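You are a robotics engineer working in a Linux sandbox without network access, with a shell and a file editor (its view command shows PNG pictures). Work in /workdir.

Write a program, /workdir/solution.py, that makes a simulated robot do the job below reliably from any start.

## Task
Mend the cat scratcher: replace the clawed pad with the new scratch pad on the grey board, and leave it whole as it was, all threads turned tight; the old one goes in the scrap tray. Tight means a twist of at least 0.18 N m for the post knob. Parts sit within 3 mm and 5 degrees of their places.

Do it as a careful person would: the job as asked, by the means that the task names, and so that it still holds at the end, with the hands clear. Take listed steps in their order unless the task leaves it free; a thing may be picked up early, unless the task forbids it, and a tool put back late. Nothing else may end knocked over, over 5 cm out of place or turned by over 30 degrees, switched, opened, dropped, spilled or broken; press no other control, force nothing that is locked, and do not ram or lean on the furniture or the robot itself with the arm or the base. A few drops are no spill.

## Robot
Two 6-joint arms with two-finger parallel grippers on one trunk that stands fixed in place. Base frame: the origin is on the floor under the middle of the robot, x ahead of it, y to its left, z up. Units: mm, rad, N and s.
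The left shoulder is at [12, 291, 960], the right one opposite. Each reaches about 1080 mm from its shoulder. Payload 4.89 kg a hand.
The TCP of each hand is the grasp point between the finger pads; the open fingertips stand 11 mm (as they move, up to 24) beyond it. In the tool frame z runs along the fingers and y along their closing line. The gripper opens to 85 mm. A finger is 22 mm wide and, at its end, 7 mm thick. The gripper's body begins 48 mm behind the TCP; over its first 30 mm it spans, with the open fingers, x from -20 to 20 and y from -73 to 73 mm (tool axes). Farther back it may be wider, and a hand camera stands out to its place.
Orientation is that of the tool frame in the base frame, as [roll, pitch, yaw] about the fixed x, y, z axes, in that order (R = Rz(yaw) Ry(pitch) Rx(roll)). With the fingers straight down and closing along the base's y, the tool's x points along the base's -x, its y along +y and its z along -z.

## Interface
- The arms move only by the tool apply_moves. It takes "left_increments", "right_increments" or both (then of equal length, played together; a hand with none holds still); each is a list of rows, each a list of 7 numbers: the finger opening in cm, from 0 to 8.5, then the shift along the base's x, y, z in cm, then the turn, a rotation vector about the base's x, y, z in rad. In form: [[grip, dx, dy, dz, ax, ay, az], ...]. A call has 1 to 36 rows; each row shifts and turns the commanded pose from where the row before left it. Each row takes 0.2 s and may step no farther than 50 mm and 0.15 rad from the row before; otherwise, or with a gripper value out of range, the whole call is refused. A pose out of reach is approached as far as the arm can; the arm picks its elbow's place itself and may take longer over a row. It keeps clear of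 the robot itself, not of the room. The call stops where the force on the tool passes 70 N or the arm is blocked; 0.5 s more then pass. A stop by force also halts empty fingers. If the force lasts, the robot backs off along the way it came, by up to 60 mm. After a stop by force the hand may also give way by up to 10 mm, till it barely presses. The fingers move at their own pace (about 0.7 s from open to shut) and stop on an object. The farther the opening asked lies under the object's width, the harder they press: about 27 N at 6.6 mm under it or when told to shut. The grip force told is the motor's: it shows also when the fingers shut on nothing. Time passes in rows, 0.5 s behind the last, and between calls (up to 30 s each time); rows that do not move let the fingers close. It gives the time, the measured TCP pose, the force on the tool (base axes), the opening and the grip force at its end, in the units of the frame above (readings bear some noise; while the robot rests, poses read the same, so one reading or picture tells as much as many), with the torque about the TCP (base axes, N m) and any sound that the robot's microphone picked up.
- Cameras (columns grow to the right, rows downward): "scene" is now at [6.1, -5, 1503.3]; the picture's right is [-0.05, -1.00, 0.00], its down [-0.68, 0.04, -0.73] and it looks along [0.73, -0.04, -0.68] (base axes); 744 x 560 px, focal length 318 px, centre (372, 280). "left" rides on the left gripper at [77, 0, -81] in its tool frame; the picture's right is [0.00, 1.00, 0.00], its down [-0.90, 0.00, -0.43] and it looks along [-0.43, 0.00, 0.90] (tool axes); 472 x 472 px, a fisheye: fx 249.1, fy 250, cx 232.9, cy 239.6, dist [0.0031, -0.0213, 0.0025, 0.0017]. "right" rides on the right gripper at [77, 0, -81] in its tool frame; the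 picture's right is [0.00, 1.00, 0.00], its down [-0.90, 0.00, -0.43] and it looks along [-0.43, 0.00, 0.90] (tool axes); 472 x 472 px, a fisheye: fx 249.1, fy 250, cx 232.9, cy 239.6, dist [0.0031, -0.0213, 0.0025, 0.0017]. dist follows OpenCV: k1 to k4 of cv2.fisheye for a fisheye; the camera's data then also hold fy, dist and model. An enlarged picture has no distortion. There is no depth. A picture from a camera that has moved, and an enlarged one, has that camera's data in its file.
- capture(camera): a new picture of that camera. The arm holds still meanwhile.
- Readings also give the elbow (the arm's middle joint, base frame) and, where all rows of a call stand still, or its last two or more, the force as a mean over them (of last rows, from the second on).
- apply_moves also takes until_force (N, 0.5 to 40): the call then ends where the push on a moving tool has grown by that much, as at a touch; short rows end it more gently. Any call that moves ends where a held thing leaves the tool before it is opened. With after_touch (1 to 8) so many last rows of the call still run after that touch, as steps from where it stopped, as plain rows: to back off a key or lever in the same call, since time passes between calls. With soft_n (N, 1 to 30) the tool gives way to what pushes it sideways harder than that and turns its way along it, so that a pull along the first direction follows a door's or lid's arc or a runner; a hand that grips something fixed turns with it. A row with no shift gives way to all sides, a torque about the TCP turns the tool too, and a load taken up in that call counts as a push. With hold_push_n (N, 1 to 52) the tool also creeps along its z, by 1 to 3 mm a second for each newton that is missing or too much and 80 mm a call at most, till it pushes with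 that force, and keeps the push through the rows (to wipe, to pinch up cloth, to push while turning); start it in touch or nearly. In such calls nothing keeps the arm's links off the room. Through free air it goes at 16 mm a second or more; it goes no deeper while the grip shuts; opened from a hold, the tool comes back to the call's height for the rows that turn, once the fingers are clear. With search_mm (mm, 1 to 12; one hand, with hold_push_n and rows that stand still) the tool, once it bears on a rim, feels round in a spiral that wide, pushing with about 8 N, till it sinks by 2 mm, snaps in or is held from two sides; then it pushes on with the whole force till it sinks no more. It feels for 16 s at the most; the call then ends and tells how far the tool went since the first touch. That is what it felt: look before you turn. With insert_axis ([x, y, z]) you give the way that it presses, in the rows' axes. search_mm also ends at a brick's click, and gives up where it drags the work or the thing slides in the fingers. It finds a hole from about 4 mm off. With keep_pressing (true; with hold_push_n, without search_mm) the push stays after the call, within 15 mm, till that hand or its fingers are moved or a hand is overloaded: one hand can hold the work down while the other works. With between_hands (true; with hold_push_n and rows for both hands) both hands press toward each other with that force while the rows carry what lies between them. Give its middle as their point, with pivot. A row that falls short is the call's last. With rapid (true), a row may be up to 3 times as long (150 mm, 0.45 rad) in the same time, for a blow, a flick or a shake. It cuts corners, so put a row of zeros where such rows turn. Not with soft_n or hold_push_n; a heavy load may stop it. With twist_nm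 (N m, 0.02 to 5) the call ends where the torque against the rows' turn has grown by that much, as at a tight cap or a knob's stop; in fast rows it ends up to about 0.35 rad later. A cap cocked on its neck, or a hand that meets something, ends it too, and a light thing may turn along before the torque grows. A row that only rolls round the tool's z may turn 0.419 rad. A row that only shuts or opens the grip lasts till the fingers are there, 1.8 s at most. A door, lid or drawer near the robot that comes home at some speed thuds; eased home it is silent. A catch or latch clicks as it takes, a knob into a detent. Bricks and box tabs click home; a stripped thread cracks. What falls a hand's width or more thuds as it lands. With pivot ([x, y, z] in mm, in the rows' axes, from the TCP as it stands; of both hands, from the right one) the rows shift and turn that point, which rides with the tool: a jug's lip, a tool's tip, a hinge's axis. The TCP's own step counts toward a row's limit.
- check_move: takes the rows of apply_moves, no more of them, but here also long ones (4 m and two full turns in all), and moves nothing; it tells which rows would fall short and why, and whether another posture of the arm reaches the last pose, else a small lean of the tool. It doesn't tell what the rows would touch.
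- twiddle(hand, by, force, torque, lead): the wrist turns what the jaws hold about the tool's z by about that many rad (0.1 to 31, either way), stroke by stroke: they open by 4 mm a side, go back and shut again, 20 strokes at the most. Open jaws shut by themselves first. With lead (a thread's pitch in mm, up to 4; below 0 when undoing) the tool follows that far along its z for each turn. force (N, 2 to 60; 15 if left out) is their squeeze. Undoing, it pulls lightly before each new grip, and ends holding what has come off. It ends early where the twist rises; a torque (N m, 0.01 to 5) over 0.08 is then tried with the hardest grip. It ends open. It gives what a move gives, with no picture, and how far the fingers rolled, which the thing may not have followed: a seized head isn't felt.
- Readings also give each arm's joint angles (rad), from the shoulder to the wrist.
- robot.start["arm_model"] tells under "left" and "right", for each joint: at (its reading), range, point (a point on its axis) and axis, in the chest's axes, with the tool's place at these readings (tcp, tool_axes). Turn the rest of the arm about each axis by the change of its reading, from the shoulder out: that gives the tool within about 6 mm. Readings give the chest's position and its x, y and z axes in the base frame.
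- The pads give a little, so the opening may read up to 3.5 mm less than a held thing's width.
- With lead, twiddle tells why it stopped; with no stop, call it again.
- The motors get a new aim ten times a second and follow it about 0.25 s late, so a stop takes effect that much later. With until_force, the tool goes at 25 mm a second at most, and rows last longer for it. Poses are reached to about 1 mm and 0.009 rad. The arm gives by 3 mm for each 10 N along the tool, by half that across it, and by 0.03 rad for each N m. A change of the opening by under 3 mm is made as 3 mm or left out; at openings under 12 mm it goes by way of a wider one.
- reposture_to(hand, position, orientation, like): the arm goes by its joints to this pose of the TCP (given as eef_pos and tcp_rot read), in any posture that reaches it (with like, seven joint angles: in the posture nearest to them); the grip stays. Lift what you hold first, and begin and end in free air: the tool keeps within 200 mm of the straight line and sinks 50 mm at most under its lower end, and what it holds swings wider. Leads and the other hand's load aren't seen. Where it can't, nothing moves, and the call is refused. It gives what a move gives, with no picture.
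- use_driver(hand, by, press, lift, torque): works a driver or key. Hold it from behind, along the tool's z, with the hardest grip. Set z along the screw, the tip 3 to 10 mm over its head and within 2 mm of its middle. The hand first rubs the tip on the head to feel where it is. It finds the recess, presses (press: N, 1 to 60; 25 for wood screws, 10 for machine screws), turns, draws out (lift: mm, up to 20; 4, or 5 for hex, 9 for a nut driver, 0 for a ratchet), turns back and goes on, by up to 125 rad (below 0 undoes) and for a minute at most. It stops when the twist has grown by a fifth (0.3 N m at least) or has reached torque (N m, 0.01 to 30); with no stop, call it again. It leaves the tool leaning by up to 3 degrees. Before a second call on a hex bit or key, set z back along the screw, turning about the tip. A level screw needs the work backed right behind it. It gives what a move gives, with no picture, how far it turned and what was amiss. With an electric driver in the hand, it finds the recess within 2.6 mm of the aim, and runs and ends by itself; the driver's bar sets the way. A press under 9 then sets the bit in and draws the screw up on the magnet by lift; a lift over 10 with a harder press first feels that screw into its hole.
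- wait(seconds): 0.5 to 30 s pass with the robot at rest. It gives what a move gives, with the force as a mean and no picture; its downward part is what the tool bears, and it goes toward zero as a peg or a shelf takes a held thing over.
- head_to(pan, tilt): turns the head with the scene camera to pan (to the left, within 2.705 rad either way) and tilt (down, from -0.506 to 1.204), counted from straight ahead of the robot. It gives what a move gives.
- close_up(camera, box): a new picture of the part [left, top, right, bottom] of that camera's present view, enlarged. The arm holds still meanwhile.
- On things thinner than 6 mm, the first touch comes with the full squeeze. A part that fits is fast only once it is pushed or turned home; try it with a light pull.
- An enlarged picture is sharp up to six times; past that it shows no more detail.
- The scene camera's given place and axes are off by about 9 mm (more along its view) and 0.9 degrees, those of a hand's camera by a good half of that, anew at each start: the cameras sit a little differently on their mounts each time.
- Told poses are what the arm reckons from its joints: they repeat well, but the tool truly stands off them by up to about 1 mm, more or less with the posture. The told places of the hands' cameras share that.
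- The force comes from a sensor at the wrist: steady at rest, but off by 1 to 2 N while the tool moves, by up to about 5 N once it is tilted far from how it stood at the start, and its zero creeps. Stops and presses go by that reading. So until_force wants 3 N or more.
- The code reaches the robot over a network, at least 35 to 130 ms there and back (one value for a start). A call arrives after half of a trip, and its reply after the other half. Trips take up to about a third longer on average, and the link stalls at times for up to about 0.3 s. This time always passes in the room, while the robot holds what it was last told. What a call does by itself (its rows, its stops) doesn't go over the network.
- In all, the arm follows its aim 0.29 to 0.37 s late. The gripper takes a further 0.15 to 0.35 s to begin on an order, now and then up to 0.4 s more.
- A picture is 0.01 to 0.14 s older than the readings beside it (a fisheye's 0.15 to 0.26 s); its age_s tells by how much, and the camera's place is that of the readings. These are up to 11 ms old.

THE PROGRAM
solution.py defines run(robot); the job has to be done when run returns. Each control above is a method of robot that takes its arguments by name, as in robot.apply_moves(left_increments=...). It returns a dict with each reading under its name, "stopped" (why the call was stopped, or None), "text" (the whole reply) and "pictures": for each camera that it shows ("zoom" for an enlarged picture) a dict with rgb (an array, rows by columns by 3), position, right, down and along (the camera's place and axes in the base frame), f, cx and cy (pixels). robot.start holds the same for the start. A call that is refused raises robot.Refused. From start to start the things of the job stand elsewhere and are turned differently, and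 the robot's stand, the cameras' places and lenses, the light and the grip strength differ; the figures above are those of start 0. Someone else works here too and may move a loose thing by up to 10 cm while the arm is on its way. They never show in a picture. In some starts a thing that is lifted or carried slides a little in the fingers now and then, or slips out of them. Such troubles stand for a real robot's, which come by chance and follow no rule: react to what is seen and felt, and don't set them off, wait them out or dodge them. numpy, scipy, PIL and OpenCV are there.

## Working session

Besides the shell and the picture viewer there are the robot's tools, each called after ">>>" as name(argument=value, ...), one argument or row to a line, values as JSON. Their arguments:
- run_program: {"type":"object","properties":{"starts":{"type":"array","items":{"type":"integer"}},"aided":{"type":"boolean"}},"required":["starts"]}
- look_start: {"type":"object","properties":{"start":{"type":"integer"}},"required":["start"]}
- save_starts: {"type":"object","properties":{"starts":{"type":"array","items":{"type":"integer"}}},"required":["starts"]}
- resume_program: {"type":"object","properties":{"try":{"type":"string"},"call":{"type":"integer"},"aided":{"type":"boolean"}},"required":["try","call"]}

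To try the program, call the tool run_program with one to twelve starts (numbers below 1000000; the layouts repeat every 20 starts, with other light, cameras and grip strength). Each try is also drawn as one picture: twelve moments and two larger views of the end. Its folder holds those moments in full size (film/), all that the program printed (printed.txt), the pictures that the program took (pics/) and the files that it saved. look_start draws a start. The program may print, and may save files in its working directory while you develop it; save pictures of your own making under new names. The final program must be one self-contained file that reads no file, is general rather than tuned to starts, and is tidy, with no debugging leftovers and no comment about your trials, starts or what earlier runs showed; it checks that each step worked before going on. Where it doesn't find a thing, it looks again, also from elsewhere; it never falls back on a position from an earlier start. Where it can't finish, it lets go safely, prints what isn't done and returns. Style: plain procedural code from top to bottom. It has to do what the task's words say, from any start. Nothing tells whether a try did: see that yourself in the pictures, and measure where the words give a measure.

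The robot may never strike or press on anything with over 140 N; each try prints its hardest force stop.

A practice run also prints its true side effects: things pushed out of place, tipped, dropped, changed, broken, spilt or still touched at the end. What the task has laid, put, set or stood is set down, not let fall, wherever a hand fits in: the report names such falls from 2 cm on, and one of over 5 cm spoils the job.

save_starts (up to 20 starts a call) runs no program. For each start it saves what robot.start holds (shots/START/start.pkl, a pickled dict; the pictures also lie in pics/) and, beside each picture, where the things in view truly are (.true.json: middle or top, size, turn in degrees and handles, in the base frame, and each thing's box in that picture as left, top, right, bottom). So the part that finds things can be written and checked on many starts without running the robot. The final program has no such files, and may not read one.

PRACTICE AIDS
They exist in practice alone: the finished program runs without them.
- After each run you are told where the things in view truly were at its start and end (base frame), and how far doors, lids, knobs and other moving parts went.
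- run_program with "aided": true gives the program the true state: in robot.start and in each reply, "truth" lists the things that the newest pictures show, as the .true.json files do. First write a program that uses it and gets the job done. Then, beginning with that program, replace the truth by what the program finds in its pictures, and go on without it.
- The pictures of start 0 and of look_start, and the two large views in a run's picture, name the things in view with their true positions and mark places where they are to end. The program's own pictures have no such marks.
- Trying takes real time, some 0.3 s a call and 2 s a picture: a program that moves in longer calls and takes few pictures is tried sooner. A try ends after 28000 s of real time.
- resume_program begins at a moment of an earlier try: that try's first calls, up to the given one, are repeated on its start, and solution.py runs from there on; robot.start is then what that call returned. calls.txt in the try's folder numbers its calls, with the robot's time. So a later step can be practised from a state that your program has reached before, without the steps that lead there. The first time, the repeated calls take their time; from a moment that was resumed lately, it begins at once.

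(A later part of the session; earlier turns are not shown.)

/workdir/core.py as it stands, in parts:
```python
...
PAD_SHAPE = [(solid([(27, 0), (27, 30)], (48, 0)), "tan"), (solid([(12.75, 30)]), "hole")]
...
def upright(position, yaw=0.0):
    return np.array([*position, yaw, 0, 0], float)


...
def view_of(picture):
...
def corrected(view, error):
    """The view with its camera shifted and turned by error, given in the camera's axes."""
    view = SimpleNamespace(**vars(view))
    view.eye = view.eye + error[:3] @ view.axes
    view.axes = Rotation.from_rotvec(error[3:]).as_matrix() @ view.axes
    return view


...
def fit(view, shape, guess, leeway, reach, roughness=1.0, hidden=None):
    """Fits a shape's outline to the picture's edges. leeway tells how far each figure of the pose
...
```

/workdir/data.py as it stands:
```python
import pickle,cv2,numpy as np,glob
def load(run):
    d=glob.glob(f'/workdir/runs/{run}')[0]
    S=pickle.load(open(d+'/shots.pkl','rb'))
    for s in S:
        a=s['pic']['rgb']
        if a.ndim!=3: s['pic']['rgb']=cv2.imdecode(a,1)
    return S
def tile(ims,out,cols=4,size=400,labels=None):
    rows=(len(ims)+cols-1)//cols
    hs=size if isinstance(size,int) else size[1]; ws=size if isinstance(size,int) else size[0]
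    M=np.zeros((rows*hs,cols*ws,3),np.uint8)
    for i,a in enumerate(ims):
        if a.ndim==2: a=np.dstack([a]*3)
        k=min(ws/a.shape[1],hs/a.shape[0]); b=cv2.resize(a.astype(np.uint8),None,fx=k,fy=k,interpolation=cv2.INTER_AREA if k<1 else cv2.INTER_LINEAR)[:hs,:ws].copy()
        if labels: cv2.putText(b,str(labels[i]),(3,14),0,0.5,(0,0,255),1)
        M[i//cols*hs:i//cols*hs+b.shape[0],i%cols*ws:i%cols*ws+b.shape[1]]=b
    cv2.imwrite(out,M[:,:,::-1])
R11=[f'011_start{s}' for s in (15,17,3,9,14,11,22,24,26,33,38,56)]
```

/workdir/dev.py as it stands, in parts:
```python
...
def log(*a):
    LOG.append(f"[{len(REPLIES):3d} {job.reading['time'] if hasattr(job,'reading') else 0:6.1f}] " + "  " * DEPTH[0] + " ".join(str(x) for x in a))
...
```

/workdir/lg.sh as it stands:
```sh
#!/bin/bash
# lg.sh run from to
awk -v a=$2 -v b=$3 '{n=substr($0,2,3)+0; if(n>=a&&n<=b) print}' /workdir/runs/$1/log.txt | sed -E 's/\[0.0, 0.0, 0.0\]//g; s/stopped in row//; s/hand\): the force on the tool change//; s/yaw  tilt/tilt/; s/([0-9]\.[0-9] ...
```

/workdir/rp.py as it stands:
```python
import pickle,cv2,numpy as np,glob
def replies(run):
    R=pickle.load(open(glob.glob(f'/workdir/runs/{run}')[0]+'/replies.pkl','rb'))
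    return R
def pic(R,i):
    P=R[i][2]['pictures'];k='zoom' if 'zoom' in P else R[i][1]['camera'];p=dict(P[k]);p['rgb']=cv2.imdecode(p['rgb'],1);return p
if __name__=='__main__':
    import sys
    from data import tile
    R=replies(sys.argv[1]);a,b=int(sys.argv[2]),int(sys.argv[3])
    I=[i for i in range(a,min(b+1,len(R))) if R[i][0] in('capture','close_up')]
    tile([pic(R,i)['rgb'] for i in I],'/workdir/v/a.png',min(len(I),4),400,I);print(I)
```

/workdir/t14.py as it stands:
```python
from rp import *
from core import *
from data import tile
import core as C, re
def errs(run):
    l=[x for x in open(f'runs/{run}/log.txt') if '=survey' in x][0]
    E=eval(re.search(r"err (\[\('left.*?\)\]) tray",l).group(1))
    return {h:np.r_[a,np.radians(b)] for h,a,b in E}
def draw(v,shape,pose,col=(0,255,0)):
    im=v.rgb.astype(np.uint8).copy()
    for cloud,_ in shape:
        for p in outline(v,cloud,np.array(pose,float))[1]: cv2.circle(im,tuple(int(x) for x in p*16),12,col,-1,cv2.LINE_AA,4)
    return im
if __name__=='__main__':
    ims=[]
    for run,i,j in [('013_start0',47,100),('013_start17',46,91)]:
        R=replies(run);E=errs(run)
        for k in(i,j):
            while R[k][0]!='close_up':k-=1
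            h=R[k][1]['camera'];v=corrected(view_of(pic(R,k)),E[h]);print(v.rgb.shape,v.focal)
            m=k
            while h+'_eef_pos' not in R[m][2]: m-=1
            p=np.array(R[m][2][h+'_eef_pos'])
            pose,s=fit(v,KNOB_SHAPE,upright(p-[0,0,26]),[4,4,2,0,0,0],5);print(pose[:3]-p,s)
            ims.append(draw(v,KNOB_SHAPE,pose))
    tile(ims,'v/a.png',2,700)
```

>>> run_program(
  starts=[103,106,107,111,113,114,115,116,117,118,119,120],
  aided=true,
)

```text
start 103: the program ran to its end; ended at 478 s after 277 calls; force stops 0; side effects: none; picture: runs/016_start103/film.png
truly, at the start (base frame, mm): scratcher base middle [791.0, -93.0, 844.0], turned -99.0 degrees; scratch pad middle [791.0, -93.0, 785.0], turned -159.0 degrees; scratch pad middle [791.0, -93.0, 815.0], turned -69.0 degrees; scratch pad middle [791.0, -93.0, 845.0], turned -159.0 degrees; scratch pad middle [788.0, -384.0, 761.0], turned -35.0 degrees; scratch pad middle [791.0, -93.0, 905.0], turned -169.0 degrees; post collar middle [791.0, -93.0, 927.0], turned -99.0 degrees; post knob middle [791.0, -93.0, 949.0], turned -99.0 degrees; clawed pad middle [791.0, -93.0, 875.0], turned -79.0 degrees; scrap top [840.0, 189.0, 744.0], turned -80.0 degrees
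truly, at the end (base frame, mm): scratcher base middle [791.0, -94.0, 844.0], turned -99.0 degrees; scratch pad middle [791.0, -94.0, 785.0], turned -159.0 degrees; scratch pad middle [791.0, -94.0, 815.0], turned -69.0 degrees; scratch pad middle [791.0, -94.0, 845.0], turned -159.0 degrees; scratch pad middle [788.0, -384.0, 761.0], turned -35.0 degrees; scratch pad middle [791.0, -550.0, 755.0], turned -180.0 degrees; post collar middle [713.0, -250.0, 747.0], turned -110.0 degrees; post knob middle [811.0, -258.0, 755.0], turned 142.0 degrees; clawed pad middle [766.0, 59.0, 755.0], turned 180.0 degrees; scrap top [840.0, 189.0, 744.0], turned -80.0 degrees
truly, parts that move: gift box right front ear turns from 90 (shut) to 0 (open) degrees: 0 at the start, 0 to 0 on the way, 0 at the end; gift box left front ear turns from 90 (shut) to 0 (open) degrees: -0 at the start, -0 to -0 on the way, -0 at the end
Trying again: the fingers did not get round the clawed pad.
Trying again: the fingers did not get round the clawed pad.
Trying again: the fingers did not get round the clawed pad.
Trying again: the fingers did not get round the clawed pad.
Trying again: the fingers did not get round the clawed pad.
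Trying again: the fingers did not get round the clawed pad.
Trying again: the fingers did not get round the clawed pad.
Stopped: the clawed pad could not be moved. Not done: taking the clawed pad to the scrap tray, fitting the new pad, putting the other parts back, tightening the knob.
calls 277 sim 478.1 real 1238

start 106: the program ran to its end; ended at 585 s after 301 calls; force stops 0; side effects: none; picture: runs/016_start106/film.png
truly, at the start (base frame, mm): scratcher base middle [778.0, -50.0, 844.0], turned -67.0 degrees; scratch pad middle [778.0, -50.0, 785.0], turned -127.0 degrees; scratch pad middle [778.0, -50.0, 815.0], turned -37.0 degrees; scratch pad middle [778.0, -50.0, 845.0], turned -127.0 degrees; scratch pad middle [781.0, -371.0, 761.0], turned -150.0 degrees; scratch pad middle [778.0, -50.0, 905.0], turned -137.0 degrees; post collar middle [778.0, -50.0, 927.0], turned -67.0 degrees; post knob middle [778.0, -50.0, 949.0], turned -67.0 degrees; clawed pad middle [778.0, -50.0, 875.0], turned -47.0 degrees; scrap top [725.0, 252.0, 744.0], turned -87.0 degrees; scrap tray middle [725.0, 252.0, 757.0], turned -87.0 degrees
truly, at the end (base frame, mm): scratcher base middle [778.0, -49.0, 844.0], turned -66.0 degrees; scratch pad middle [778.0, -49.0, 785.0], turned -126.0 degrees; scratch pad middle [778.0, -49.0, 815.0], turned -36.0 degrees; scratch pad middle [778.0, -49.0, 845.0], turned -126.0 degrees; scratch pad middle [781.0, -371.0, 761.0], turned -150.0 degrees; scratch pad middle [721.0, -518.0, 755.0], turned 165.0 degrees; post collar middle [814.0, -218.0, 747.0], turned -93.0 degrees; post knob middle [662.0, -166.0, 755.0], turned 171.0 degrees; clawed pad middle [778.0, -49.0, 875.0], turned -46.0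 degrees; scrap top [725.0, 252.0, 744.0], turned -87.0 degrees
truly, parts that move: gift box right front ear turns from 90 (shut) to 0 (open) degrees: 0 at the start, 0 to 0 on the way, 0 at the end
Trying again: the fingers did not get round the clawed pad.
Trying again: the fingers did not get round the clawed pad.
Trying again: the fingers did not get round the clawed pad.
Trying again: the fingers did not get round the clawed pad.
Trying again: the fingers did not get round the clawed pad.
Trying again: the fingers did not get round the clawed pad.
Trying again: the fingers did not get round the clawed pad.
Stopped: the clawed pad could not be moved. Not done: taking the clawed pad to the scrap tray, fitting the new pad, putting the other parts back, tightening the knob.
calls 301 sim 584.6 real 1339

start 107: the program ran to its end; ended at 712 s after 431 calls; force stops 0; side effects: none; picture: runs/016_start107/film.png
truly, at the start (base frame, mm): scratcher base middle [806.0, -33.0, 844.0], turned -113.0 degrees; scratch pad middle [806.0, -33.0, 785.0], turned -173.0 degrees; scratch pad middle [806.0, -33.0, 815.0], turned -83.0 degrees; scratch pad middle [806.0, -33.0, 845.0], turned -173.0 degrees; scratch pad middle [865.0, -353.0, 761.0], turned -132.0 degrees; scratch pad middle [806.0, -33.0, 905.0], turned 177.0 degrees; post collar middle [806.0, -33.0, 927.0], turned -113.0 degrees; post knob middle [806.0, -33.0, 949.0], turned -113.0 degrees; clawed pad middle [806.0, -33.0, 875.0], turned -93.0 degrees; scrap top [797.0, 218.0, 744.0], turned -80.0 degrees
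truly, at the end (base frame, mm): scratcher base middle [811.0, -33.0, 844.0], turned -111.0 degrees; scratch pad middle [812.0, -33.0, 785.0], turned -171.0 degrees; scratch pad middle [812.0, -33.0, 815.0], turned -81.0 degrees; scratch pad middle [812.0, -33.0, 845.0], turned -171.0 degrees; scratch pad middle [811.0, -33.0, 875.0], turned 87.0 degrees; scratch pad middle [810.0, -34.0, 905.0], turned 178.0 degrees; post collar middle [811.0, -33.0, 927.0], turned -118.0 degrees; post knob middle [811.0, -33.0, 949.0], turned 104.0 degrees; clawed pad middle [797.0, 216.0, 759.0], turned -169.0 degrees; scrap top [797.0, 218.0, 744.0], turned -80.0 degrees
truly, parts that move: gift box right front ear turns from 90 (shut) to 0 (open) degrees: 0 at the start, 0 to 0 on the way, 0 at the end; gift box front wall turns from 90 (shut) to 0 (open) degrees: -0 at the start, -0 to -0 on the way, -0 at the end
Trying again: the good pad sits askew.
The scratcher is mended.
calls 431 sim 711.7 real 2522

start 111: the program ran to its end; ended at 679 s after 384 calls; force stops 0; side effects: none; picture: runs/016_start111/film.png
truly, at the start (base frame, mm): scratcher base middle [831.0, 54.0, 844.0], turned -103.0 degrees; scratch pad middle [831.0, 54.0, 785.0], turned -163.0 degrees; scratch pad middle [831.0, 54.0, 815.0], turned -73.0 degrees; scratch pad middle [831.0, 54.0, 845.0], turned -163.0 degrees; scratch pad middle [797.0, -292.0, 761.0], turned -144.0 degrees; scratch pad middle [831.0, 54.0, 905.0], turned -173.0 degrees; post collar middle [831.0, 54.0, 927.0], turned -103.0 degrees; post knob middle [831.0, 54.0, 949.0], turned -103.0 degrees; clawed pad middle [831.0, 54.0, 875.0], turned -83.0 degrees; scrap top [834.0, 339.0, 744.0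], turned -60.0 degrees; scrap tray middle [834.0, 339.0, 757.0], turned -60.0 degrees
truly, at the end (base frame, mm): scratcher base middle [831.0, 54.0, 844.0], turned -103.0 degrees; scratch pad middle [830.0, 54.0, 785.0], turned -163.0 degrees; scratch pad middle [830.0, 54.0, 815.0], turned -73.0 degrees; scratch pad middle [830.0, 54.0, 845.0], turned -163.0 degrees; scratch pad middle [830.0, 54.0, 875.0], turned -82.0 degrees; scratch pad middle [656.0, -151.0, 755.0], turned 90.0 degrees; post collar middle [663.0, 14.0, 747.0], turned -110.0 degrees; post knob middle [724.0, -71.0, 755.0], turned 146.0 degrees; clawed pad middle [834.0, 339.0, 759.0], turned -150.0 degrees; scrap top [834.0, 339.0, 744.0], turned -60.0 degrees
truly, parts that move: gift box right front ear turns from 90 (shut) to 0 (open) degrees: 0 at the start, 0 to 0 on the way, 0 at the end
Stopped: the good pad cannot be set down. Not done: putting the other parts back, tightening the knob.
calls 384 sim 678.9 real 1846

start 113: the program ran to its end; ended at 458 s after 272 calls; force stops 0; side effects: none; picture: runs/016_start113/film.png
truly, at the start (base frame, mm): scratcher base middle [774.0, 64.0, 844.0], turned -78.0 degrees; scratch pad middle [774.0, 64.0, 785.0], turned -138.0 degrees; scratch pad middle [774.0, 64.0, 815.0], turned -48.0 degrees; scratch pad middle [774.0, 64.0, 845.0], turned -138.0 degrees; scratch pad middle [810.0, -249.0, 761.0], turned -18.0 degrees; scratch pad middle [774.0, 64.0, 905.0], turned -148.0 degrees; post collar middle [774.0, 64.0, 927.0], turned -78.0 degrees; post knob middle [774.0, 64.0, 949.0], turned -78.0 degrees; clawed pad middle [774.0, 64.0, 875.0], turned -58.0 degrees; scrap top [763.0, 310.0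, 744.0], turned -69.0 degrees
truly, at the end (base frame, mm): scratcher base middle [774.0, 64.0, 844.0], turned -78.0 degrees; scratch pad middle [774.0, 64.0, 785.0], turned -138.0 degrees; scratch pad middle [774.0, 64.0, 815.0], turned -48.0 degrees; scratch pad middle [774.0, 64.0, 845.0], turned -138.0 degrees; scratch pad middle [810.0, -249.0, 761.0], turned -18.0 degrees; scratch pad middle [802.0, 473.0, 755.0], turned -165.0 degrees; post collar middle [666.0, 421.0, 747.0], turned -48.0 degrees; post knob middle [650.0, 168.0, 755.0], turned 174.0 degrees; clawed pad middle [775.0, 64.0, 875.0], turned -58.0 degrees; scrap top [763.0, 310.0, 744.0], turned -69.0 degrees
Trying again: the fingers did not get round the clawed pad.
Trying again: the fingers did not get round the clawed pad.
Trying again: the fingers did not get round the clawed pad.
Trying again: the fingers did not get round the clawed pad.
Trying again: the fingers did not get round the clawed pad.
Trying again: the fingers did not get round the clawed pad.
Trying again: the fingers did not get round the clawed pad.
Stopped: the clawed pad could not be moved. Not done: taking the clawed pad to the scrap tray, fitting the new pad, putting the other parts back, tightening the knob.
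calls 272 sim 457.5 real 1205

start 114: the program ran to its end; ended at 564 s after 287 calls; force stops 0; side effects: none; picture: runs/016_start114/film.png
truly, at the start (base frame, mm): scratcher base middle [820.0, -21.0, 844.0], turned -102.0 degrees; scratch pad middle [820.0, -21.0, 785.0], turned -162.0 degrees; scratch pad middle [820.0, -21.0, 815.0], turned -72.0 degrees; scratch pad middle [820.0, -21.0, 845.0], turned -162.0 degrees; scratch pad middle [813.0, -301.0, 761.0], turned -111.0 degrees; scratch pad middle [820.0, -21.0, 905.0], turned -172.0 degrees; post collar middle [820.0, -21.0, 927.0], turned -102.0 degrees; post knob middle [820.0, -21.0, 949.0], turned -102.0 degrees; clawed pad middle [820.0, -21.0, 875.0], turned -82.0 degrees; scrap top [791.0, 334.0, 744.0], turned -90.0 degrees
truly, at the end (base frame, mm): scratcher base middle [822.0, -24.0, 844.0], turned -100.0 degrees; scratch pad middle [822.0, -24.0, 785.0], turned -160.0 degrees; scratch pad middle [822.0, -24.0, 815.0], turned -70.0 degrees; scratch pad middle [822.0, -24.0, 845.0], turned -160.0 degrees; scratch pad middle [813.0, -301.0, 761.0], turned -111.0 degrees; scratch pad middle [819.0, -441.0, 755.0], turned 180.0 degrees; post collar middle [690.0, -134.0, 747.0], turned -106.0 degrees; post knob middle [660.0, -53.0, 755.0], turned -177.0 degrees; clawed pad middle [822.0, -24.0, 875.0], turned -80.0 degrees; scrap top [791.0, 334.0, 744.0], turned -90.0 degrees
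Trying again: the fingers did not get round the clawed pad.
Trying again: the fingers did not get round the clawed pad.
Trying again: the fingers did not get round the clawed pad.
Trying again: the fingers did not get round the clawed pad.
Trying again: the fingers did not get round the clawed pad.
Trying again: the fingers did not get round the clawed pad.
Trying again: the fingers did not get round the clawed pad.
Stopped: the clawed pad could not be moved. Not done: taking the clawed pad to the scrap tray, fitting the new pad, putting the other parts back, tightening the knob.
calls 287 sim 563.5 real 1254

start 115: the program ran to its end; ended at 669 s after 395 calls; force stops 0; side effects: none; picture: runs/016_start115/film.png
truly, at the start (base frame, mm): scratcher base middle [705.0, 11.0, 844.0], turned -111.0 degrees; scratch pad middle [705.0, 11.0, 785.0], turned -171.0 degrees; scratch pad middle [705.0, 11.0, 815.0], turned -81.0 degrees; scratch pad middle [705.0, 11.0, 845.0], turned -171.0 degrees; scratch pad middle [697.0, -304.0, 761.0], turned -69.0 degrees; scratch pad middle [705.0, 11.0, 905.0], turned 179.0 degrees; post collar middle [705.0, 11.0, 927.0], turned -111.0 degrees; post knob middle [705.0, 11.0, 949.0], turned -111.0 degrees; clawed pad middle [705.0, 11.0, 875.0], turned -91.0 degrees; scrap top [735.0, 330.0, 744.0], turned -73.0 degrees; scrap tray middle [735.0, 330.0, 757.0], turned -73.0 degrees
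truly, at the end (base frame, mm): scratcher base middle [705.0, 11.0, 844.0], turned -111.0 degrees; scratch pad middle [705.0, 11.0, 785.0], turned -171.0 degrees; scratch pad middle [705.0, 11.0, 815.0], turned -81.0 degrees; scratch pad middle [705.0, 11.0, 845.0], turned -171.0 degrees; scratch pad middle [705.0, 11.0, 875.0], turned 89.0 degrees; scratch pad middle [705.0, 12.0, 905.0], turned 179.0 degrees; post collar middle [705.0, 11.0, 927.0], turned -110.0 degrees; post knob middle [705.0, 11.0, 949.0], turned 116.0 degrees; clawed pad middle [734.0, 329.0, 759.0], turned 17.0 degrees; scrap top [735.0, 330.0, 744.0], turned -73.0 degrees
truly, parts that move: gift box left front ear turns from 90 (shut) to 0 (open) degrees: -0 at the start, -0 to -0 on the way, -0 at the end
The scratcher is mended.
calls 395 sim 669.4 real 2339

start 116: the program ran to its end; ended at 430 s after 267 calls; force stops 0; side effects: none; picture: runs/016_start116/film.png
truly, at the start (base frame, mm): scratcher base middle [765.0, 17.0, 844.0], turned -114.0 degrees; scratch pad middle [765.0, 17.0, 785.0], turned -174.0 degrees; scratch pad middle [765.0, 17.0, 815.0], turned -84.0 degrees; scratch pad middle [765.0, 17.0, 845.0], turned -174.0 degrees; scratch pad middle [780.0, -274.0, 761.0], turned -9.0 degrees; scratch pad middle [765.0, 17.0, 905.0], turned 176.0 degrees; post collar middle [765.0, 17.0, 927.0], turned -114.0 degrees; post knob middle [765.0, 17.0, 949.0], turned -114.0 degrees; clawed pad middle [765.0, 17.0, 875.0], turned -94.0 degrees; scrap top [787.0, 329.0, 744.0], turned -114.0 degrees
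truly, at the end (base frame, mm): scratcher base middle [765.0, 17.0, 844.0], turned -114.0 degrees; scratch pad middle [765.0, 17.0, 785.0], turned -174.0 degrees; scratch pad middle [765.0, 17.0, 815.0], turned -84.0 degrees; scratch pad middle [765.0, 17.0, 845.0], turned -174.0 degrees; scratch pad middle [780.0, -274.0, 761.0], turned -9.0 degrees; scratch pad middle [820.0, 493.0, 755.0], turned 165.0 degrees; post collar middle [761.0, 189.0, 747.0], turned -117.0 degrees; post knob middle [659.0, 139.0, 755.0], turned 135.0 degrees; clawed pad middle [765.0, 17.0, 875.0], turned -94.0 degrees; scrap top [787.0, 329.0, 744.0], turned -114.0 degrees
truly, parts that move: gift box left front ear turns from 90 (shut) to 0 (open) degrees: -0 at the start, -0 to -0 on the way, -0 at the end
Trying again: the fingers did not get round the clawed pad.
Trying again: the fingers did not get round the clawed pad.
Trying again: the fingers did not get round the clawed pad.
Trying again: the fingers did not get round the clawed pad.
Trying again: the fingers did not get round the clawed pad.
Trying again: the fingers did not get round the clawed pad.
Trying again: the fingers did not get round the clawed pad.
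Stopped: the clawed pad could not be moved. Not done: taking the clawed pad to the scrap tray, fitting the new pad, putting the other parts back, tightening the knob.
calls 267 sim 429.5 real 1179

start 117: the program ran to its end; ended at 428 s after 268 calls; force stops 0; side effects: none; picture: runs/016_start117/film.png
truly, at the start (base frame, mm): scratcher base middle [774.0, -3.0, 844.0], turned -72.0 degrees; scratch pad middle [774.0, -3.0, 785.0], turned -132.0 degrees; scratch pad middle [774.0, -3.0, 815.0], turned -42.0 degrees; scratch pad middle [774.0, -3.0, 845.0], turned -132.0 degrees; scratch pad middle [673.0, -278.0, 761.0], turned 172.0 degrees; scratch pad middle [774.0, -3.0, 905.0], turned -142.0 degrees; post collar middle [774.0, -3.0, 927.0], turned -72.0 degrees; post knob middle [774.0, -3.0, 949.0], turned -72.0 degrees; clawed pad middle [774.0, -3.0, 875.0], turned -52.0 degrees; scrap top [739.0, 321.0, 744.0], turned -94.0 degrees; scrap tray middle [739.0, 321.0, 757.0], turned -94.0 degrees
truly, at the end (base frame, mm): scratcher base middle [774.0, -4.0, 844.0], turned -72.0 degrees; scratch pad middle [774.0, -4.0, 785.0], turned -132.0 degrees; scratch pad middle [774.0, -4.0, 815.0], turned -42.0 degrees; scratch pad middle [774.0, -4.0, 845.0], turned -132.0 degrees; scratch pad middle [673.0, -278.0, 761.0], turned 172.0 degrees; scratch pad middle [833.0, 461.0, 755.0], turned -180.0 degrees; post collar middle [720.0, 161.0, 747.0], turned -56.0 degrees; post knob middle [814.0, 157.0, 755.0], turned -146.0 degrees; clawed pad middle [773.0, -4.0, 875.0], turned -52.0 degrees; scrap top [739.0, 321.0, 744.0], turned -94.0 degrees
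truly, parts that move: gift box left front ear turns from 90 (shut) to 0 (open) degrees: -0 at the start, -0 to -0 on the way, -0 at the end; gift box front wall turns from 90 (shut) to 0 (open) degrees: -0 at the start, -0 to -0 on the way, -0 at the end
Trying again: the fingers did not get round the clawed pad.
Trying again: the fingers did not get round the clawed pad.
Trying again: the fingers did not get round the clawed pad.
Trying again: the fingers did not get round the clawed pad.
Trying again: the fingers did not get round the clawed pad.
Trying again: the fingers did not get round the clawed pad.
Trying again: the fingers did not get round the clawed pad.
Stopped: the clawed pad could not be moved. Not done: taking the clawed pad to the scrap tray, fitting the new pad, putting the other parts back, tightening the knob.
calls 268 sim 428.3 real 1131

start 118: the program ran to its end; ended at 426 s after 263 calls; force stops 0; side effects: none; picture: runs/016_start118/film.png
truly, at the start (base frame, mm): scratcher base middle [766.0, 74.0, 844.0], turned -66.0 degrees; scratch pad middle [766.0, 74.0, 785.0], turned -126.0 degrees; scratch pad middle [766.0, 74.0, 815.0], turned -36.0 degrees; scratch pad middle [766.0, 74.0, 845.0], turned -126.0 degrees; scratch pad middle [756.0, -239.0, 761.0], turned 103.0 degrees; scratch pad middle [766.0, 74.0, 905.0], turned -136.0 degrees; post collar middle [766.0, 74.0, 927.0], turned -66.0 degrees; post knob middle [766.0, 74.0, 949.0], turned -66.0 degrees; clawed pad middle [766.0, 74.0, 875.0], turned -46.0 degrees; scrap top [768.0, 357.0, 744.0], turned -83.0 degrees
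truly, at the end (base frame, mm): scratcher base middle [766.0, 74.0, 844.0], turned -66.0 degrees; scratch pad middle [766.0, 74.0, 785.0], turned -126.0 degrees; scratch pad middle [766.0, 74.0, 815.0], turned -36.0 degrees; scratch pad middle [766.0, 74.0, 845.0], turned -126.0 degrees; scratch pad middle [756.0, -239.0, 761.0], turned 103.0 degrees; scratch pad middle [718.0, 494.0, 755.0], turned -165.0 degrees; post collar middle [834.0, 230.0, 747.0], turned -53.0 degrees; post knob middle [687.0, 218.0, 755.0], turned -136.0 degrees; clawed pad middle [766.0, 74.0, 875.0], turned -46.0 degrees; scrap top [768.0, 357.0, 744.0], turned -83.0 degrees
truly, parts that move: gift box left front ear turns from 90 (shut) to 0 (open) degrees: -0 at the start, -0 to -0 on the way, -0 at the end
Trying again: the fingers did not get round the clawed pad.
Trying again: the fingers did not get round the clawed pad.
Trying again: the fingers did not get round the clawed pad.
Trying again: the fingers did not get round the clawed pad.
Trying again: the fingers did not get round the clawed pad.
Trying again: the fingers did not get round the clawed pad.
Trying again: the fingers did not get round the clawed pad.
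Stopped: the clawed pad could not be moved. Not done: taking the clawed pad to the scrap tray, fitting the new pad, putting the other parts back, tightening the knob.
calls 263 sim 425.7 real 1090

start 119: the program ran to its end; ended at 676 s after 406 calls; force stops 0; side effects: none; picture: runs/016_start119/film.png
truly, at the start (base frame, mm): scratcher base middle [766.0, -19.0, 844.0], turned -46.0 degrees; scratch pad middle [766.0, -19.0, 785.0], turned -106.0 degrees; scratch pad middle [766.0, -19.0, 815.0], turned -16.0 degrees; scratch pad middle [766.0, -19.0, 845.0], turned -106.0 degrees; scratch pad middle [763.0, -283.0, 761.0], turned 151.0 degrees; scratch pad middle [766.0, -19.0, 905.0], turned -116.0 degrees; post collar middle [766.0, -19.0, 927.0], turned -46.0 degrees; post knob middle [766.0, -19.0, 949.0], turned -46.0 degrees; clawed pad middle [766.0, -19.0, 875.0], turned -26.0 degrees; scrap top [807.0, 291.0, 744.0], turned -103.0 degrees
truly, at the end (base frame, mm): scratcher base middle [766.0, -19.0, 844.0], turned -46.0 degrees; scratch pad middle [766.0, -20.0, 785.0], turned -106.0 degrees; scratch pad middle [766.0, -20.0, 815.0], turned -16.0 degrees; scratch pad middle [766.0, -20.0, 845.0], turned -106.0 degrees; scratch pad middle [766.0, -20.0, 875.0], turned 154.0 degrees; scratch pad middle [767.0, -18.0, 905.0], turned -117.0 degrees; post collar middle [766.0, -20.0, 927.0], turned -51.0 degrees; post knob middle [766.0, -19.0, 949.0], turned 163.0 degrees; clawed pad middle [807.0, 291.0, 759.0], turned -13.0 degrees; scrap top [807.0, 291.0, 744.0], turned -103.0 degrees
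The scratcher is mended.
calls 406 sim 676.3 real 2375

start 120: the program ran to its end; ended at 880 s after 481 calls; force stops 0; side effects: none; picture: runs/016_start120/film.png
truly, at the start (base frame, mm): scratcher base middle [728.0, -63.0, 844.0], turned -88.0 degrees; scratch pad middle [728.0, -63.0, 785.0], turned -148.0 degrees; scratch pad middle [728.0, -63.0, 815.0], turned -58.0 degrees; scratch pad middle [728.0, -63.0, 845.0], turned -148.0 degrees; scratch pad middle [838.0, -358.0, 761.0], turned -72.0 degrees; scratch pad middle [728.0, -63.0, 905.0], turned -158.0 degrees; post collar middle [728.0, -63.0, 927.0], turned -88.0 degrees; post knob middle [728.0, -63.0, 949.0], turned -88.0 degrees; clawed pad middle [728.0, -63.0, 875.0], turned -68.0 degrees; scrap top [744.0, 232.0, 744.0], turned -102.0 degrees; scrap tray middle [744.0, 232.0, 757.0], turned -102.0 degrees
truly, at the end (base frame, mm): scratcher base middle [733.0, -61.0, 844.0], turned -84.0 degrees; scratch pad middle [732.0, -61.0, 785.0], turned -144.0 degrees; scratch pad middle [732.0, -61.0, 815.0], turned -54.0 degrees; scratch pad middle [732.0, -61.0, 845.0], turned -144.0 degrees; scratch pad middle [732.0, -61.0, 875.0], turned -64.0 degrees; scratch pad middle [732.0, -62.0, 905.0], turned -154.0 degrees; post collar middle [733.0, -61.0, 927.0], turned -84.0 degrees; post knob middle [733.0, -61.0, 949.0], turned 122.0 degrees; clawed pad middle [739.0, 232.0, 759.0], turned -12.0 degrees; scrap top [744.0, 232.0, 744.0], turned -102.0 degrees
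truly, parts that move: gift box right front ear turns from 90 (shut) to 0 (open) degrees: 0 at the start, 0 to 0 on the way, 0 at the end
Trying again: the fingers did not get round the clawed pad.
Trying again: the fingers did not get round the clawed pad.
Trying again: the fingers did not get round the clawed pad.
Trying again: the fingers did not get round the clawed pad.
Trying again: the new pad left the fingers.
The scratcher is mended.
calls 481 sim 879.7 real 2594
```

```bash
cd /workdir; for s in 103 106 107 111 113 114 115 116 117 118 119 120; do echo $s $(grep -h "choose_hand" runs/016_start$s/log.txt | awk '{print $(NF-2)$NF}' | uniq | tr '\n' ' '); done; grep -n "did not get round" runs/016_start117/log.txt | head -2; ./lg.sh 016_start117 165 200 200
```

```text
103 right0.0 right35.0 None-35.0 right35.0 left35.0
106 right-0.0 right-35.0 left-35.0
107 right0.0 right-35.0 left35.0 right35.0 right-35.0 right0.0
111 left0.0 left-35.0 left35.0 None-35.0 right35.0 left35.0 left-35.0
113 left-0.0 left-35.0
114 right-0.0 right-35.0 left-35.0
115 left0.0 left35.0 right35.0 left35.0 left0.0
116 left-0.0 left-35.0
117 left-0.0 left-35.0
118 left-0.0 left-35.0
119 right0.0 right35.0 left35.0 right35.0 right0.0
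120 right-0.0 right-35.0 left-35.0 right-35.0 right-0.0
86:[192  325.9]     !! take Retry the fingers did not get round the clawed pad
95:[203  340.1]     !! take Retry the fingers did not get round the clawed pad
[166 282.9] mv l {'until_force': 4} STOP 14 (left d [798.3, 460.9, 766.8] F [0.1, -0.7, -0.7] Mz 0.0 w 53.3
[168 288.9] =set_fingers 71.94 w 72.0 gf 0.1 F [0.4, -0.7, -0.5] at [798.5, 460.9, 767.0] lastfit 0.94 [36.3, -1.6, -27.7] [-0.1, 0.0, -2.3]
[170 291.0] =seek True good pad [832.4, 459.5, 738.8] [-0.4, 0.6, -0.4] merit 0.84 | err [-0.6, -1.5, -1.2] yaw -0.4 tilt 0 (scratch pad)
[170 291.0] uncover_pad 860.3
[174 298.1] =sight_stud True [772.8, -4.1, 934.3] support 0.99 | err [-1.2, -0.1] base yaw -72.0
[175 298.1] =fit_on_post pad [773.0, -2.8, 860.3] [129.0, 0.0, 0.0] support 0.38 | err [-0.0, 1.2, 0.3] yaw 1.0 tilt 0 (clawed pad)
[177 300.2] =sight_stud True [773.0, -4.3, 934.3] support 1.00 | err [-1.0, -0.3] base yaw -72.0
[178 300.2] =fit_on_post pad [772.4, -3.5, 860.3] [128.7, 0.0, 0.0] support 0.77 | err [-0.6, 0.5, 0.3] yaw 0.7 tilt 0 (clawed pad)
[181 307.1] =sight_stud True [773.2, -5.1, 934.3] support 0.91 | err [-0.8, -1.1] base yaw -72.0
[182 307.1] =fit_on_post pad [773.9, -5.0, 860.3] [127.9, 0.0, 0.0] support 0.74 | err [0.9, -1.0, 0.3] yaw -0.1 tilt 0 (clawed pad)
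[182 307.1] =is_clawed True
[182 307.1] =fit_on_post pad [773.0, -5.4, 830.3] [228.1, 0.0, 0.0] support 0.74 | err [-1.0, -1.4, 0.3] yaw 0.1 tilt 0 (scratch pad)
[182 307.1] deliver clawed pad scrap <lambda>
[182 307.1] =choose_hand left grip -35.0
[182 307.1] take left clawed pad
[185 314.9] =sight_stud True [772.1, -3.9, 934.3] support 0.97 | err [-1.9, 0.1] base yaw -72.0
[186 314.9] =fit_on_post clawed pad [771.6, -3.7, 860.3] [129.1, 0.0, 0.0] support 0.91 | err [-1.4, 0.3, 0.3] yaw 1.1 tilt 0 (clawed pad)
[190 319.4] mv l {'until_force': 6} [749.4, 23.4, 885.9] F [0.4, -0.3, -0.4] Mz 0.01 w 74.0
[192 325.9] !! take Retry the fingers did not get round the clawed pad
[192 325.9] find_again clawed pad
[195 329.6] =sight_stud True [772.4, -4.1, 934.3] support 0.96 | err [-1.6, -0.1] base yaw -72.0
[196 329.6] =fit_on_post clawed pad [772.0, -4.0, 860.3] [129.1, 0.0, 0.0] support 0.91 | err [-1.0, 0.0, 0.3] yaw 1.1 tilt 0 (clawed pad)
[196 329.6] =choose_hand left grip -35.0
[196 329.6] take left clawed pad
[198 331.6] =sight_stud True [772.2, -4.0, 934.3] support 0.97 | err [-1.8, -0.0] base yaw -72.0
[199 331.6] =fit_on_post clawed pad [771.8, -3.9, 860.3] [129.1, 0.0, 0.0] support 0.86 | err [-1.2, 0.1, 0.3] yaw 1.1 tilt 0 (clawed pad)
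```

```bash
cd /workdir; cat > t16.py <<'E'
import numpy as np, core as C, cv2, re
from rp import *
from t14 import *
ims=[]
for s in (117,113,116,118,106,114,103,120):
    run=f'016_start{s}'
    R=replies(run); E=errs(run); L=open(f'runs/{run}/log.txt').read().split('\n')
    k=[i for i,l in enumerate(L) if 'did not get round' in l][0]
    n=int(L[k][1:4])-1
    l=[x for x in L[:k] if '=fit_on_post clawed' in x or '=seek True clawed' in x][-1]
    p,a=[eval(x) for x in re.findall(r'\[[-\d., ]+\]',l[13:])[:2]]
    g=C.upright(p,np.radians(a[0]))
    h=R[n][1]['camera']; v=C.corrected(C.view_of(pic(R,n)),E[h])
    pose,sup=C.fit(v,C.PAD_SHAPE[:1],g,[5,5,2,0.1,0,0],6,7.5)
    print(s,n,np.round(pose-g,2),round(sup,2))
    ims.append(draw(v,C.PAD_SHAPE[:1],pose))
tile(ims,'v/a.png',4,400)
E
python t16.py
```

```text
117 191 [ 6.42 -7.56 -1.19 -0.03  0.    0.  ] 0.83
113 199 [ 3.43 -5.17 -5.54 -0.02  0.    0.  ] 0.8
116 190 [-1.26 -7.5  -3.75  0.    0.    0.  ] 0.78
118 187 [ 3.64 -4.39 -1.   -0.01  0.    0.  ] 0.55
106 197 [ 4.34 -4.72 -5.22 -0.01  0.    0.  ] 0.59
114 189 [ 1.05 -5.64 -4.56 -0.    0.    0.  ] 0.85
103 201 [ 2.68 -0.33 -6.8   0.04  0.    0.  ] 0.95
120 188 [ 2.97 -5.7  -3.84 -0.01  0.    0.  ] 0.71
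```

View /workdir/v/a.png

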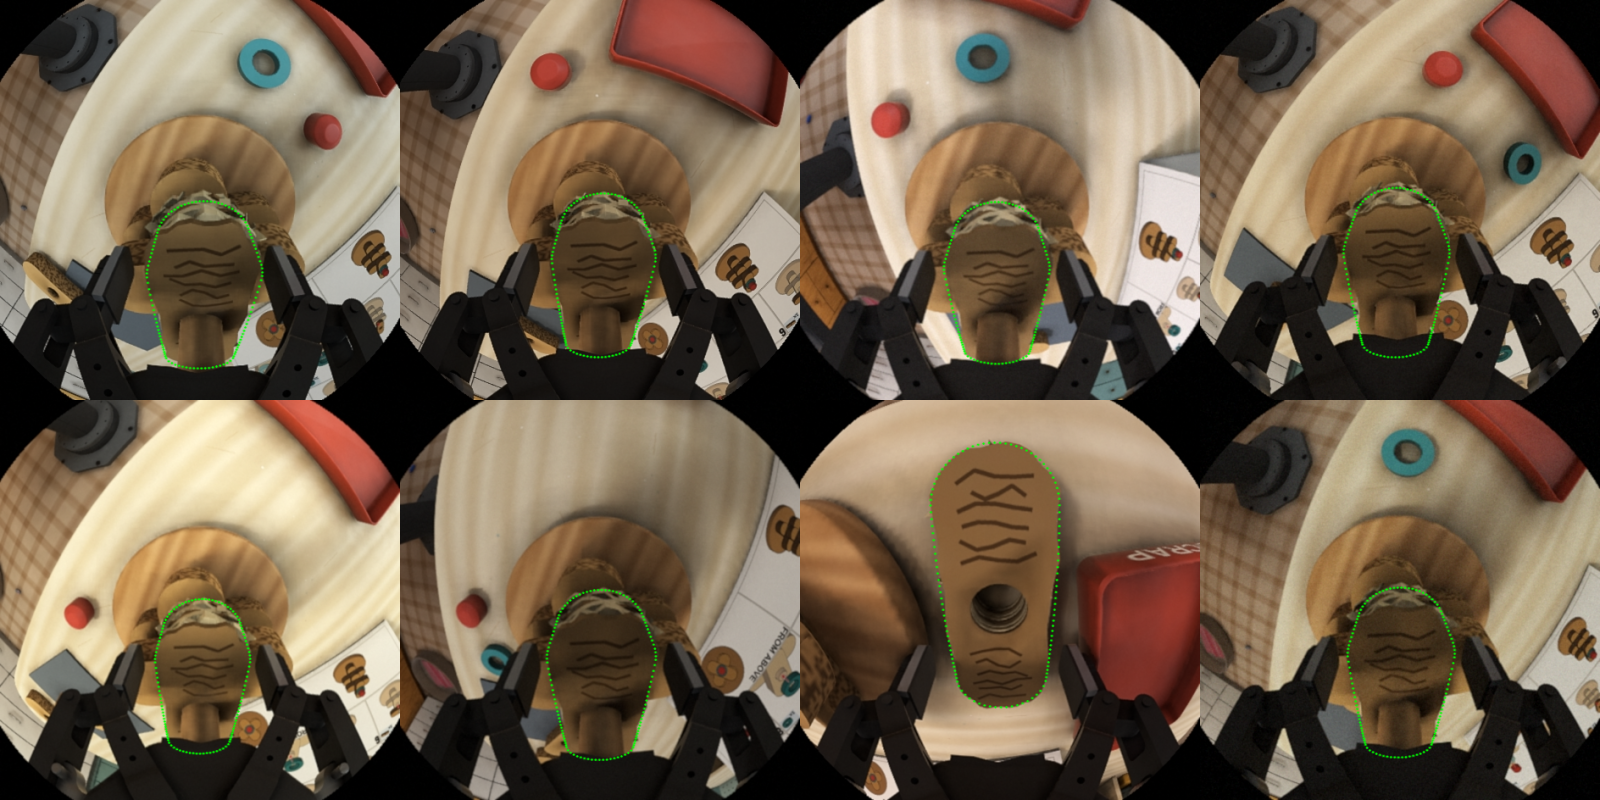

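```bash
cd /workdir; ./lg.sh 016_start103 186 225 180 | head -32; echo; ./lg.sh 016_start111 300 390 180 | tail -48
```

```text
[187 321.4] =pose_in_hand [-33.4, -0.3, -29.7] [0.0, 0.0, -0.7] support 0.97 | err [1.1, -0.3, -4.0] yaw 0.4 tilt 0 (clawed pad)
[189 322.8] mv r {'until_force': 4} STOP 14 (right [800.9, 58.3, 766.5] F [0.4, -0.7, 0.5] Mz -0.01 w 53.2
[191 328.5] =set_fingers 71.94 w 72.0 gf 0.1 F [0.3, 1.8, -0.1] at [801.0, 59.0, 766.4] lastfit 0.97 [-33.4, -0.3, -29.7] [0.0, 0.0, -0.7]
[193 330.6] =seek True clawed pad [765.1, 58.0, 742.7] [1.5, 0.0, 0.0] merit 0.98 | err [-0.9, -1.0, 2.7] yaw 1.5 tilt 0 (clawed pad)
[193 330.6] =choose_hand left grip 35.0
[193 330.6] take left clawed pad
[194 330.6] TEXT right hand out of reach, approached as far as the arm can: row 4 (row 4: joint 3 at its end (1 is at the shoulder); short by 13.0 mm and 0.0 rad)
[198 344.4] =seek True clawed pad [765.0, 57.9, 742.8] [-2.4, 0.0, 0.0] merit 0.99 | err [-1.0, -1.1, 2.8] yaw -2.4 tilt 0 (clawed pad)
[200 346.9] mv l {'until_force': 6} STOP 10 (left d [800.6, 57.3, 775.2] F [-0.6, 2.0, 0.2] Mz -0.02 w 74.0
[202 351.0] !! take Retry the fingers did not get round the clawed pad
[202 351.0] find_again clawed pad
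[203 354.6] locate clawed pad
[206 357.4] =seek True clawed pad [764.0, 58.3, 742.9] [-1.6, 0.0, 0.0] merit 0.98 | err [-2.0, -0.7, 2.9] yaw -1.6 tilt 0 (clawed pad)
[206 357.4] =choose_hand left grip 35.0
[206 357.4] take left clawed pad
[209 362.7] =seek True clawed pad [764.8, 57.7, 742.8] [-2.3, 0.0, 0.0] merit 0.98 | err [-1.2, -1.3, 2.8] yaw -2.3 tilt 0 (clawed pad)
[212 366.4] mv l {'until_force': 6} STOP 9 (left d [800.1, 57.4, 773.1] F [-0.7, 2.7, 0.3] Mz -0.02 w 74.0
[214 370.5] !! take Retry the fingers did not get round the clawed pad
[214 370.5] find_again clawed pad
[215 374.1] locate clawed pad
[218 376.9] =seek True clawed pad [764.5, 58.1, 743.0] [-1.9, 0.0, 0.0] merit 0.97 | err [-1.5, -0.9, 3.0] yaw -1.9 tilt 0 (clawed pad)
[218 376.9] =choose_hand left grip 35.0
[218 376.9] take left clawed pad
[221 382.5] =seek True clawed pad [764.8, 57.6, 742.7] [-2.2, 0.0, 0.0] merit 0.98 | err [-1.2, -1.4, 2.7] yaw -2.2 tilt 0 (clawed pad)
[223 384.9] mv l {'until_force': 6} STOP 10 (left d [800.0, 57.3, 772.5] F [-0.1, 2.1, -0.7] Mz -0.01 w 74.4
[225 389.2] !! take Retry the fingers did not get round the clawed pad
[225 389.2] find_again clawed pad

[300 519.3] mv l {'hold_push_n': 8, 'search_mm': 4} STOP 5 (left hand): it sank and bears again, or is [785.0, 60.7, 945.5] F [0.6, 1.2, -0.2] Mz 0.0 w 54.0
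[302 526.6] mv l {'until_force': 3} STOP 3 (left d [784.8, 61.0, 944.9] F [-0.4, 1.3, -0.3] Mz 0.02 w 54.0
[304 529.0] mv l {'until_force': 6} [785.0, 60.6, 997.9] F [-0.3, 0.9, -0.9] Mz -0.01 w 54.0
[307 535.5] =sight_stud True [828.7, 53.5, 933.6] support 0.57 | err [-2.3, -0.5] base yaw -103.0
[308 535.5] =pose_in_hand [30.7, -1.0, -20.0] [-0.7, 0.0, -7.2] support 0.66 | err [7.3, -1.2, -20.5] yaw -0.4 tilt 36 (scratch pad)
[310 537.6] =pose_in_hand [30.3, -1.3, -20.1] [-0.3, 0.0, -6.9] support 0.64 | err [2.1, -1.3, -20.4] yaw -0.6 tilt 29 (scratch pad)
[312 539.6] mv l {'until_force': 7} STOP 17 (left d [801.1, 51.3, 940.5] F [0.0, 0.9, 0.0] Mz 0.0 w 54.0
[314 544.6] mv l {'hold_push_n': 8, 'search_mm': 4} STOP 5 (left hand): it sank and bears again, or is [797.8, 50.7, 928.4] F [-0.2, 0.1, 0.7] Mz 0.0 w 54.0
[316 550.3] mv l {'until_force': 3} STOP 3 (left d [797.8, 50.7, 928.4] F [0.5, 0.5, -0.4] Mz 0.01 w 54.0
[318 552.6] mv l {'until_force': 6} [797.5, 50.3, 996.4] F [-0.9, 0.9, -1.7] Mz -0.01 w 54.0
[321 560.0] =sight_stud True [829.1, 53.3, 933.6] support 0.58 | err [-1.9, -0.7] base yaw -103.0
[322 560.0] =pose_in_hand [30.7, -1.0, -18.7] [-0.7, 0.0, -9.5] support 0.70 | err [8.1, -0.5, -19.8] yaw -0.7 tilt 38 (scratch pad)
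[324 562.2] =pose_in_hand [30.7, -1.3, -21.5] [-0.5, 0.0, -5.7] support 0.62 | err [0.6, -1.2, -20.9] yaw -0.8 tilt 27 (scratch pad)
[328 566.9] mv l {'until_force': 7} STOP 17 (left d [801.2, 50.2, 940.8] F [-1.0, 0.6, 0.3] Mz 0.02 w 54.0
[330 572.0] mv l {'hold_push_n': 8, 'search_mm': 4} STOP 5 (left hand): it sank and bears again, or is [798.2, 49.3, 928.3] F [0.6, 0.3, 1.2] Mz 0.0 w 54.0
[332 576.9] mv l {'until_force': 3} STOP 3 (left d [798.2, 49.2, 928.3] F [0.5, 0.2, 0.4] Mz 0.01 w 54.0
[334 579.1] mv l {'until_force': 6} [798.2, 49.1, 996.4] F [0.2, 0.7, -1.3] Mz 0.0 w 54.0
[334 583.5] park left
[337 588.6] =pose_in_hand [30.5, -0.9, -21.5] [-0.8, 0.0, -5.5] support 0.69 | err [3.3, 4.7, -20.1] yaw -0.9 tilt 36 (scratch pad)
[339 590.2] mv l {'until_force': 4} STOP 10 (left d [671.6, 128.2, 779.3] F [-0.1, 0.5, 0.4] Mz 0.01 w 54.0
[345 602.3] =pose_in_hand [30.2, -0.4, -21.3] [-0.7, 0.0, -5.4] support 0.69 | err [5.1, 3.3, -20.3] yaw -0.7 tilt 36 (scratch pad)
[347 603.8] mv l {'until_force': 4} STOP 10 (left d [670.0, 397.4, 779.3] F [-0.5, 0.5, -0.1] Mz 0.03 w 54.0
[353 615.7] =pose_in_hand [30.8, -1.1, -22.3] [-1.0, 0.0, -4.9] support 0.68 | err [7.0, -0.0, -21.2] yaw -1.1 tilt 36 (scratch pad)
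[355 617.3] mv l {'until_force': 4} STOP 11 (left d [829.6, 501.9, 779.0] F [0.2, 0.3, -0.7] Mz 0.01 w 54.0
[357 622.5] !! park GiveUp the good pad cannot be set down
[357 622.5] !! put_on_post GiveUp the good pad cannot be set down
[357 622.5] !! deliver GiveUp the good pad cannot be set down
[357 622.5] park left
[361 628.9] =pose_in_hand [30.3, -0.7, -22.4] [-1.0, 0.0, -3.0] support 0.69 | err [5.8, 2.1, -20.5] yaw -0.8 tilt 35 (scratch pad)
[363 630.5] mv l {'until_force': 4} STOP 10 (left d [684.8, 538.7, 779.5] F [0.2, 0.8, -0.1] Mz 0.01 w 54.0
[369 642.4] =pose_in_hand [30.4, -0.7, -23.1] [-1.2, 0.0, -1.5] support 0.71 | err [3.1, 3.7, -21.6] yaw -1.2 tilt 34 (scratch pad)
[371 644.0] mv l {'until_force': 4} [487.2, 482.8, 751.9] F [-0.1, 0.6, -0.7] Mz 0.01 w 54.0
[376 659.4] =pose_in_hand [35.0, -1.3, -8.8] [0.0, 0.0, -25.6] support 0.72 | err [-1.7, -7.4, -0.8] yaw -0.2 tilt 26 (scratch pad)
[378 662.1] mv l {'until_force': 4} STOP 15 (left d [655.3, -123.1, 762.8] F [-0.8, 0.7, 0.4] Mz -0.05 w 54.0
[380 668.2] =set_fingers 71.94 w 72.0 gf 0.1 F [-0.6, 0.4, -0.7] at [655.3, -123.1, 762.8] lastfit 0.72 [27.6, -2.5, -28.0] [-1.1, 0.0, 12.0]
[382 670.4] =seek True good pad [654.1, -151.9, 738.2] [90.6, -1.5, 0.6] merit 0.94 | err [-1.9, -0.9, -1.8] yaw 0.6 tilt 0 (scratch pad)
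[383 671.9] =set_fingers 71.94 w 72.0 gf 0.1 F [-0.7, 0.5, -1.0] at [655.5, -123.5, 848.0] lastfit 0.94 [656.9, -99.6, 740.5] [90.6, -2.4, -6.3]
[384 671.9] TEXT left hand out of reach, approached as far as the arm can: row 4 (row 4: joint 3 at its end (1 is at the shoulder); short by 13.0 mm and 0.0 rad)
```

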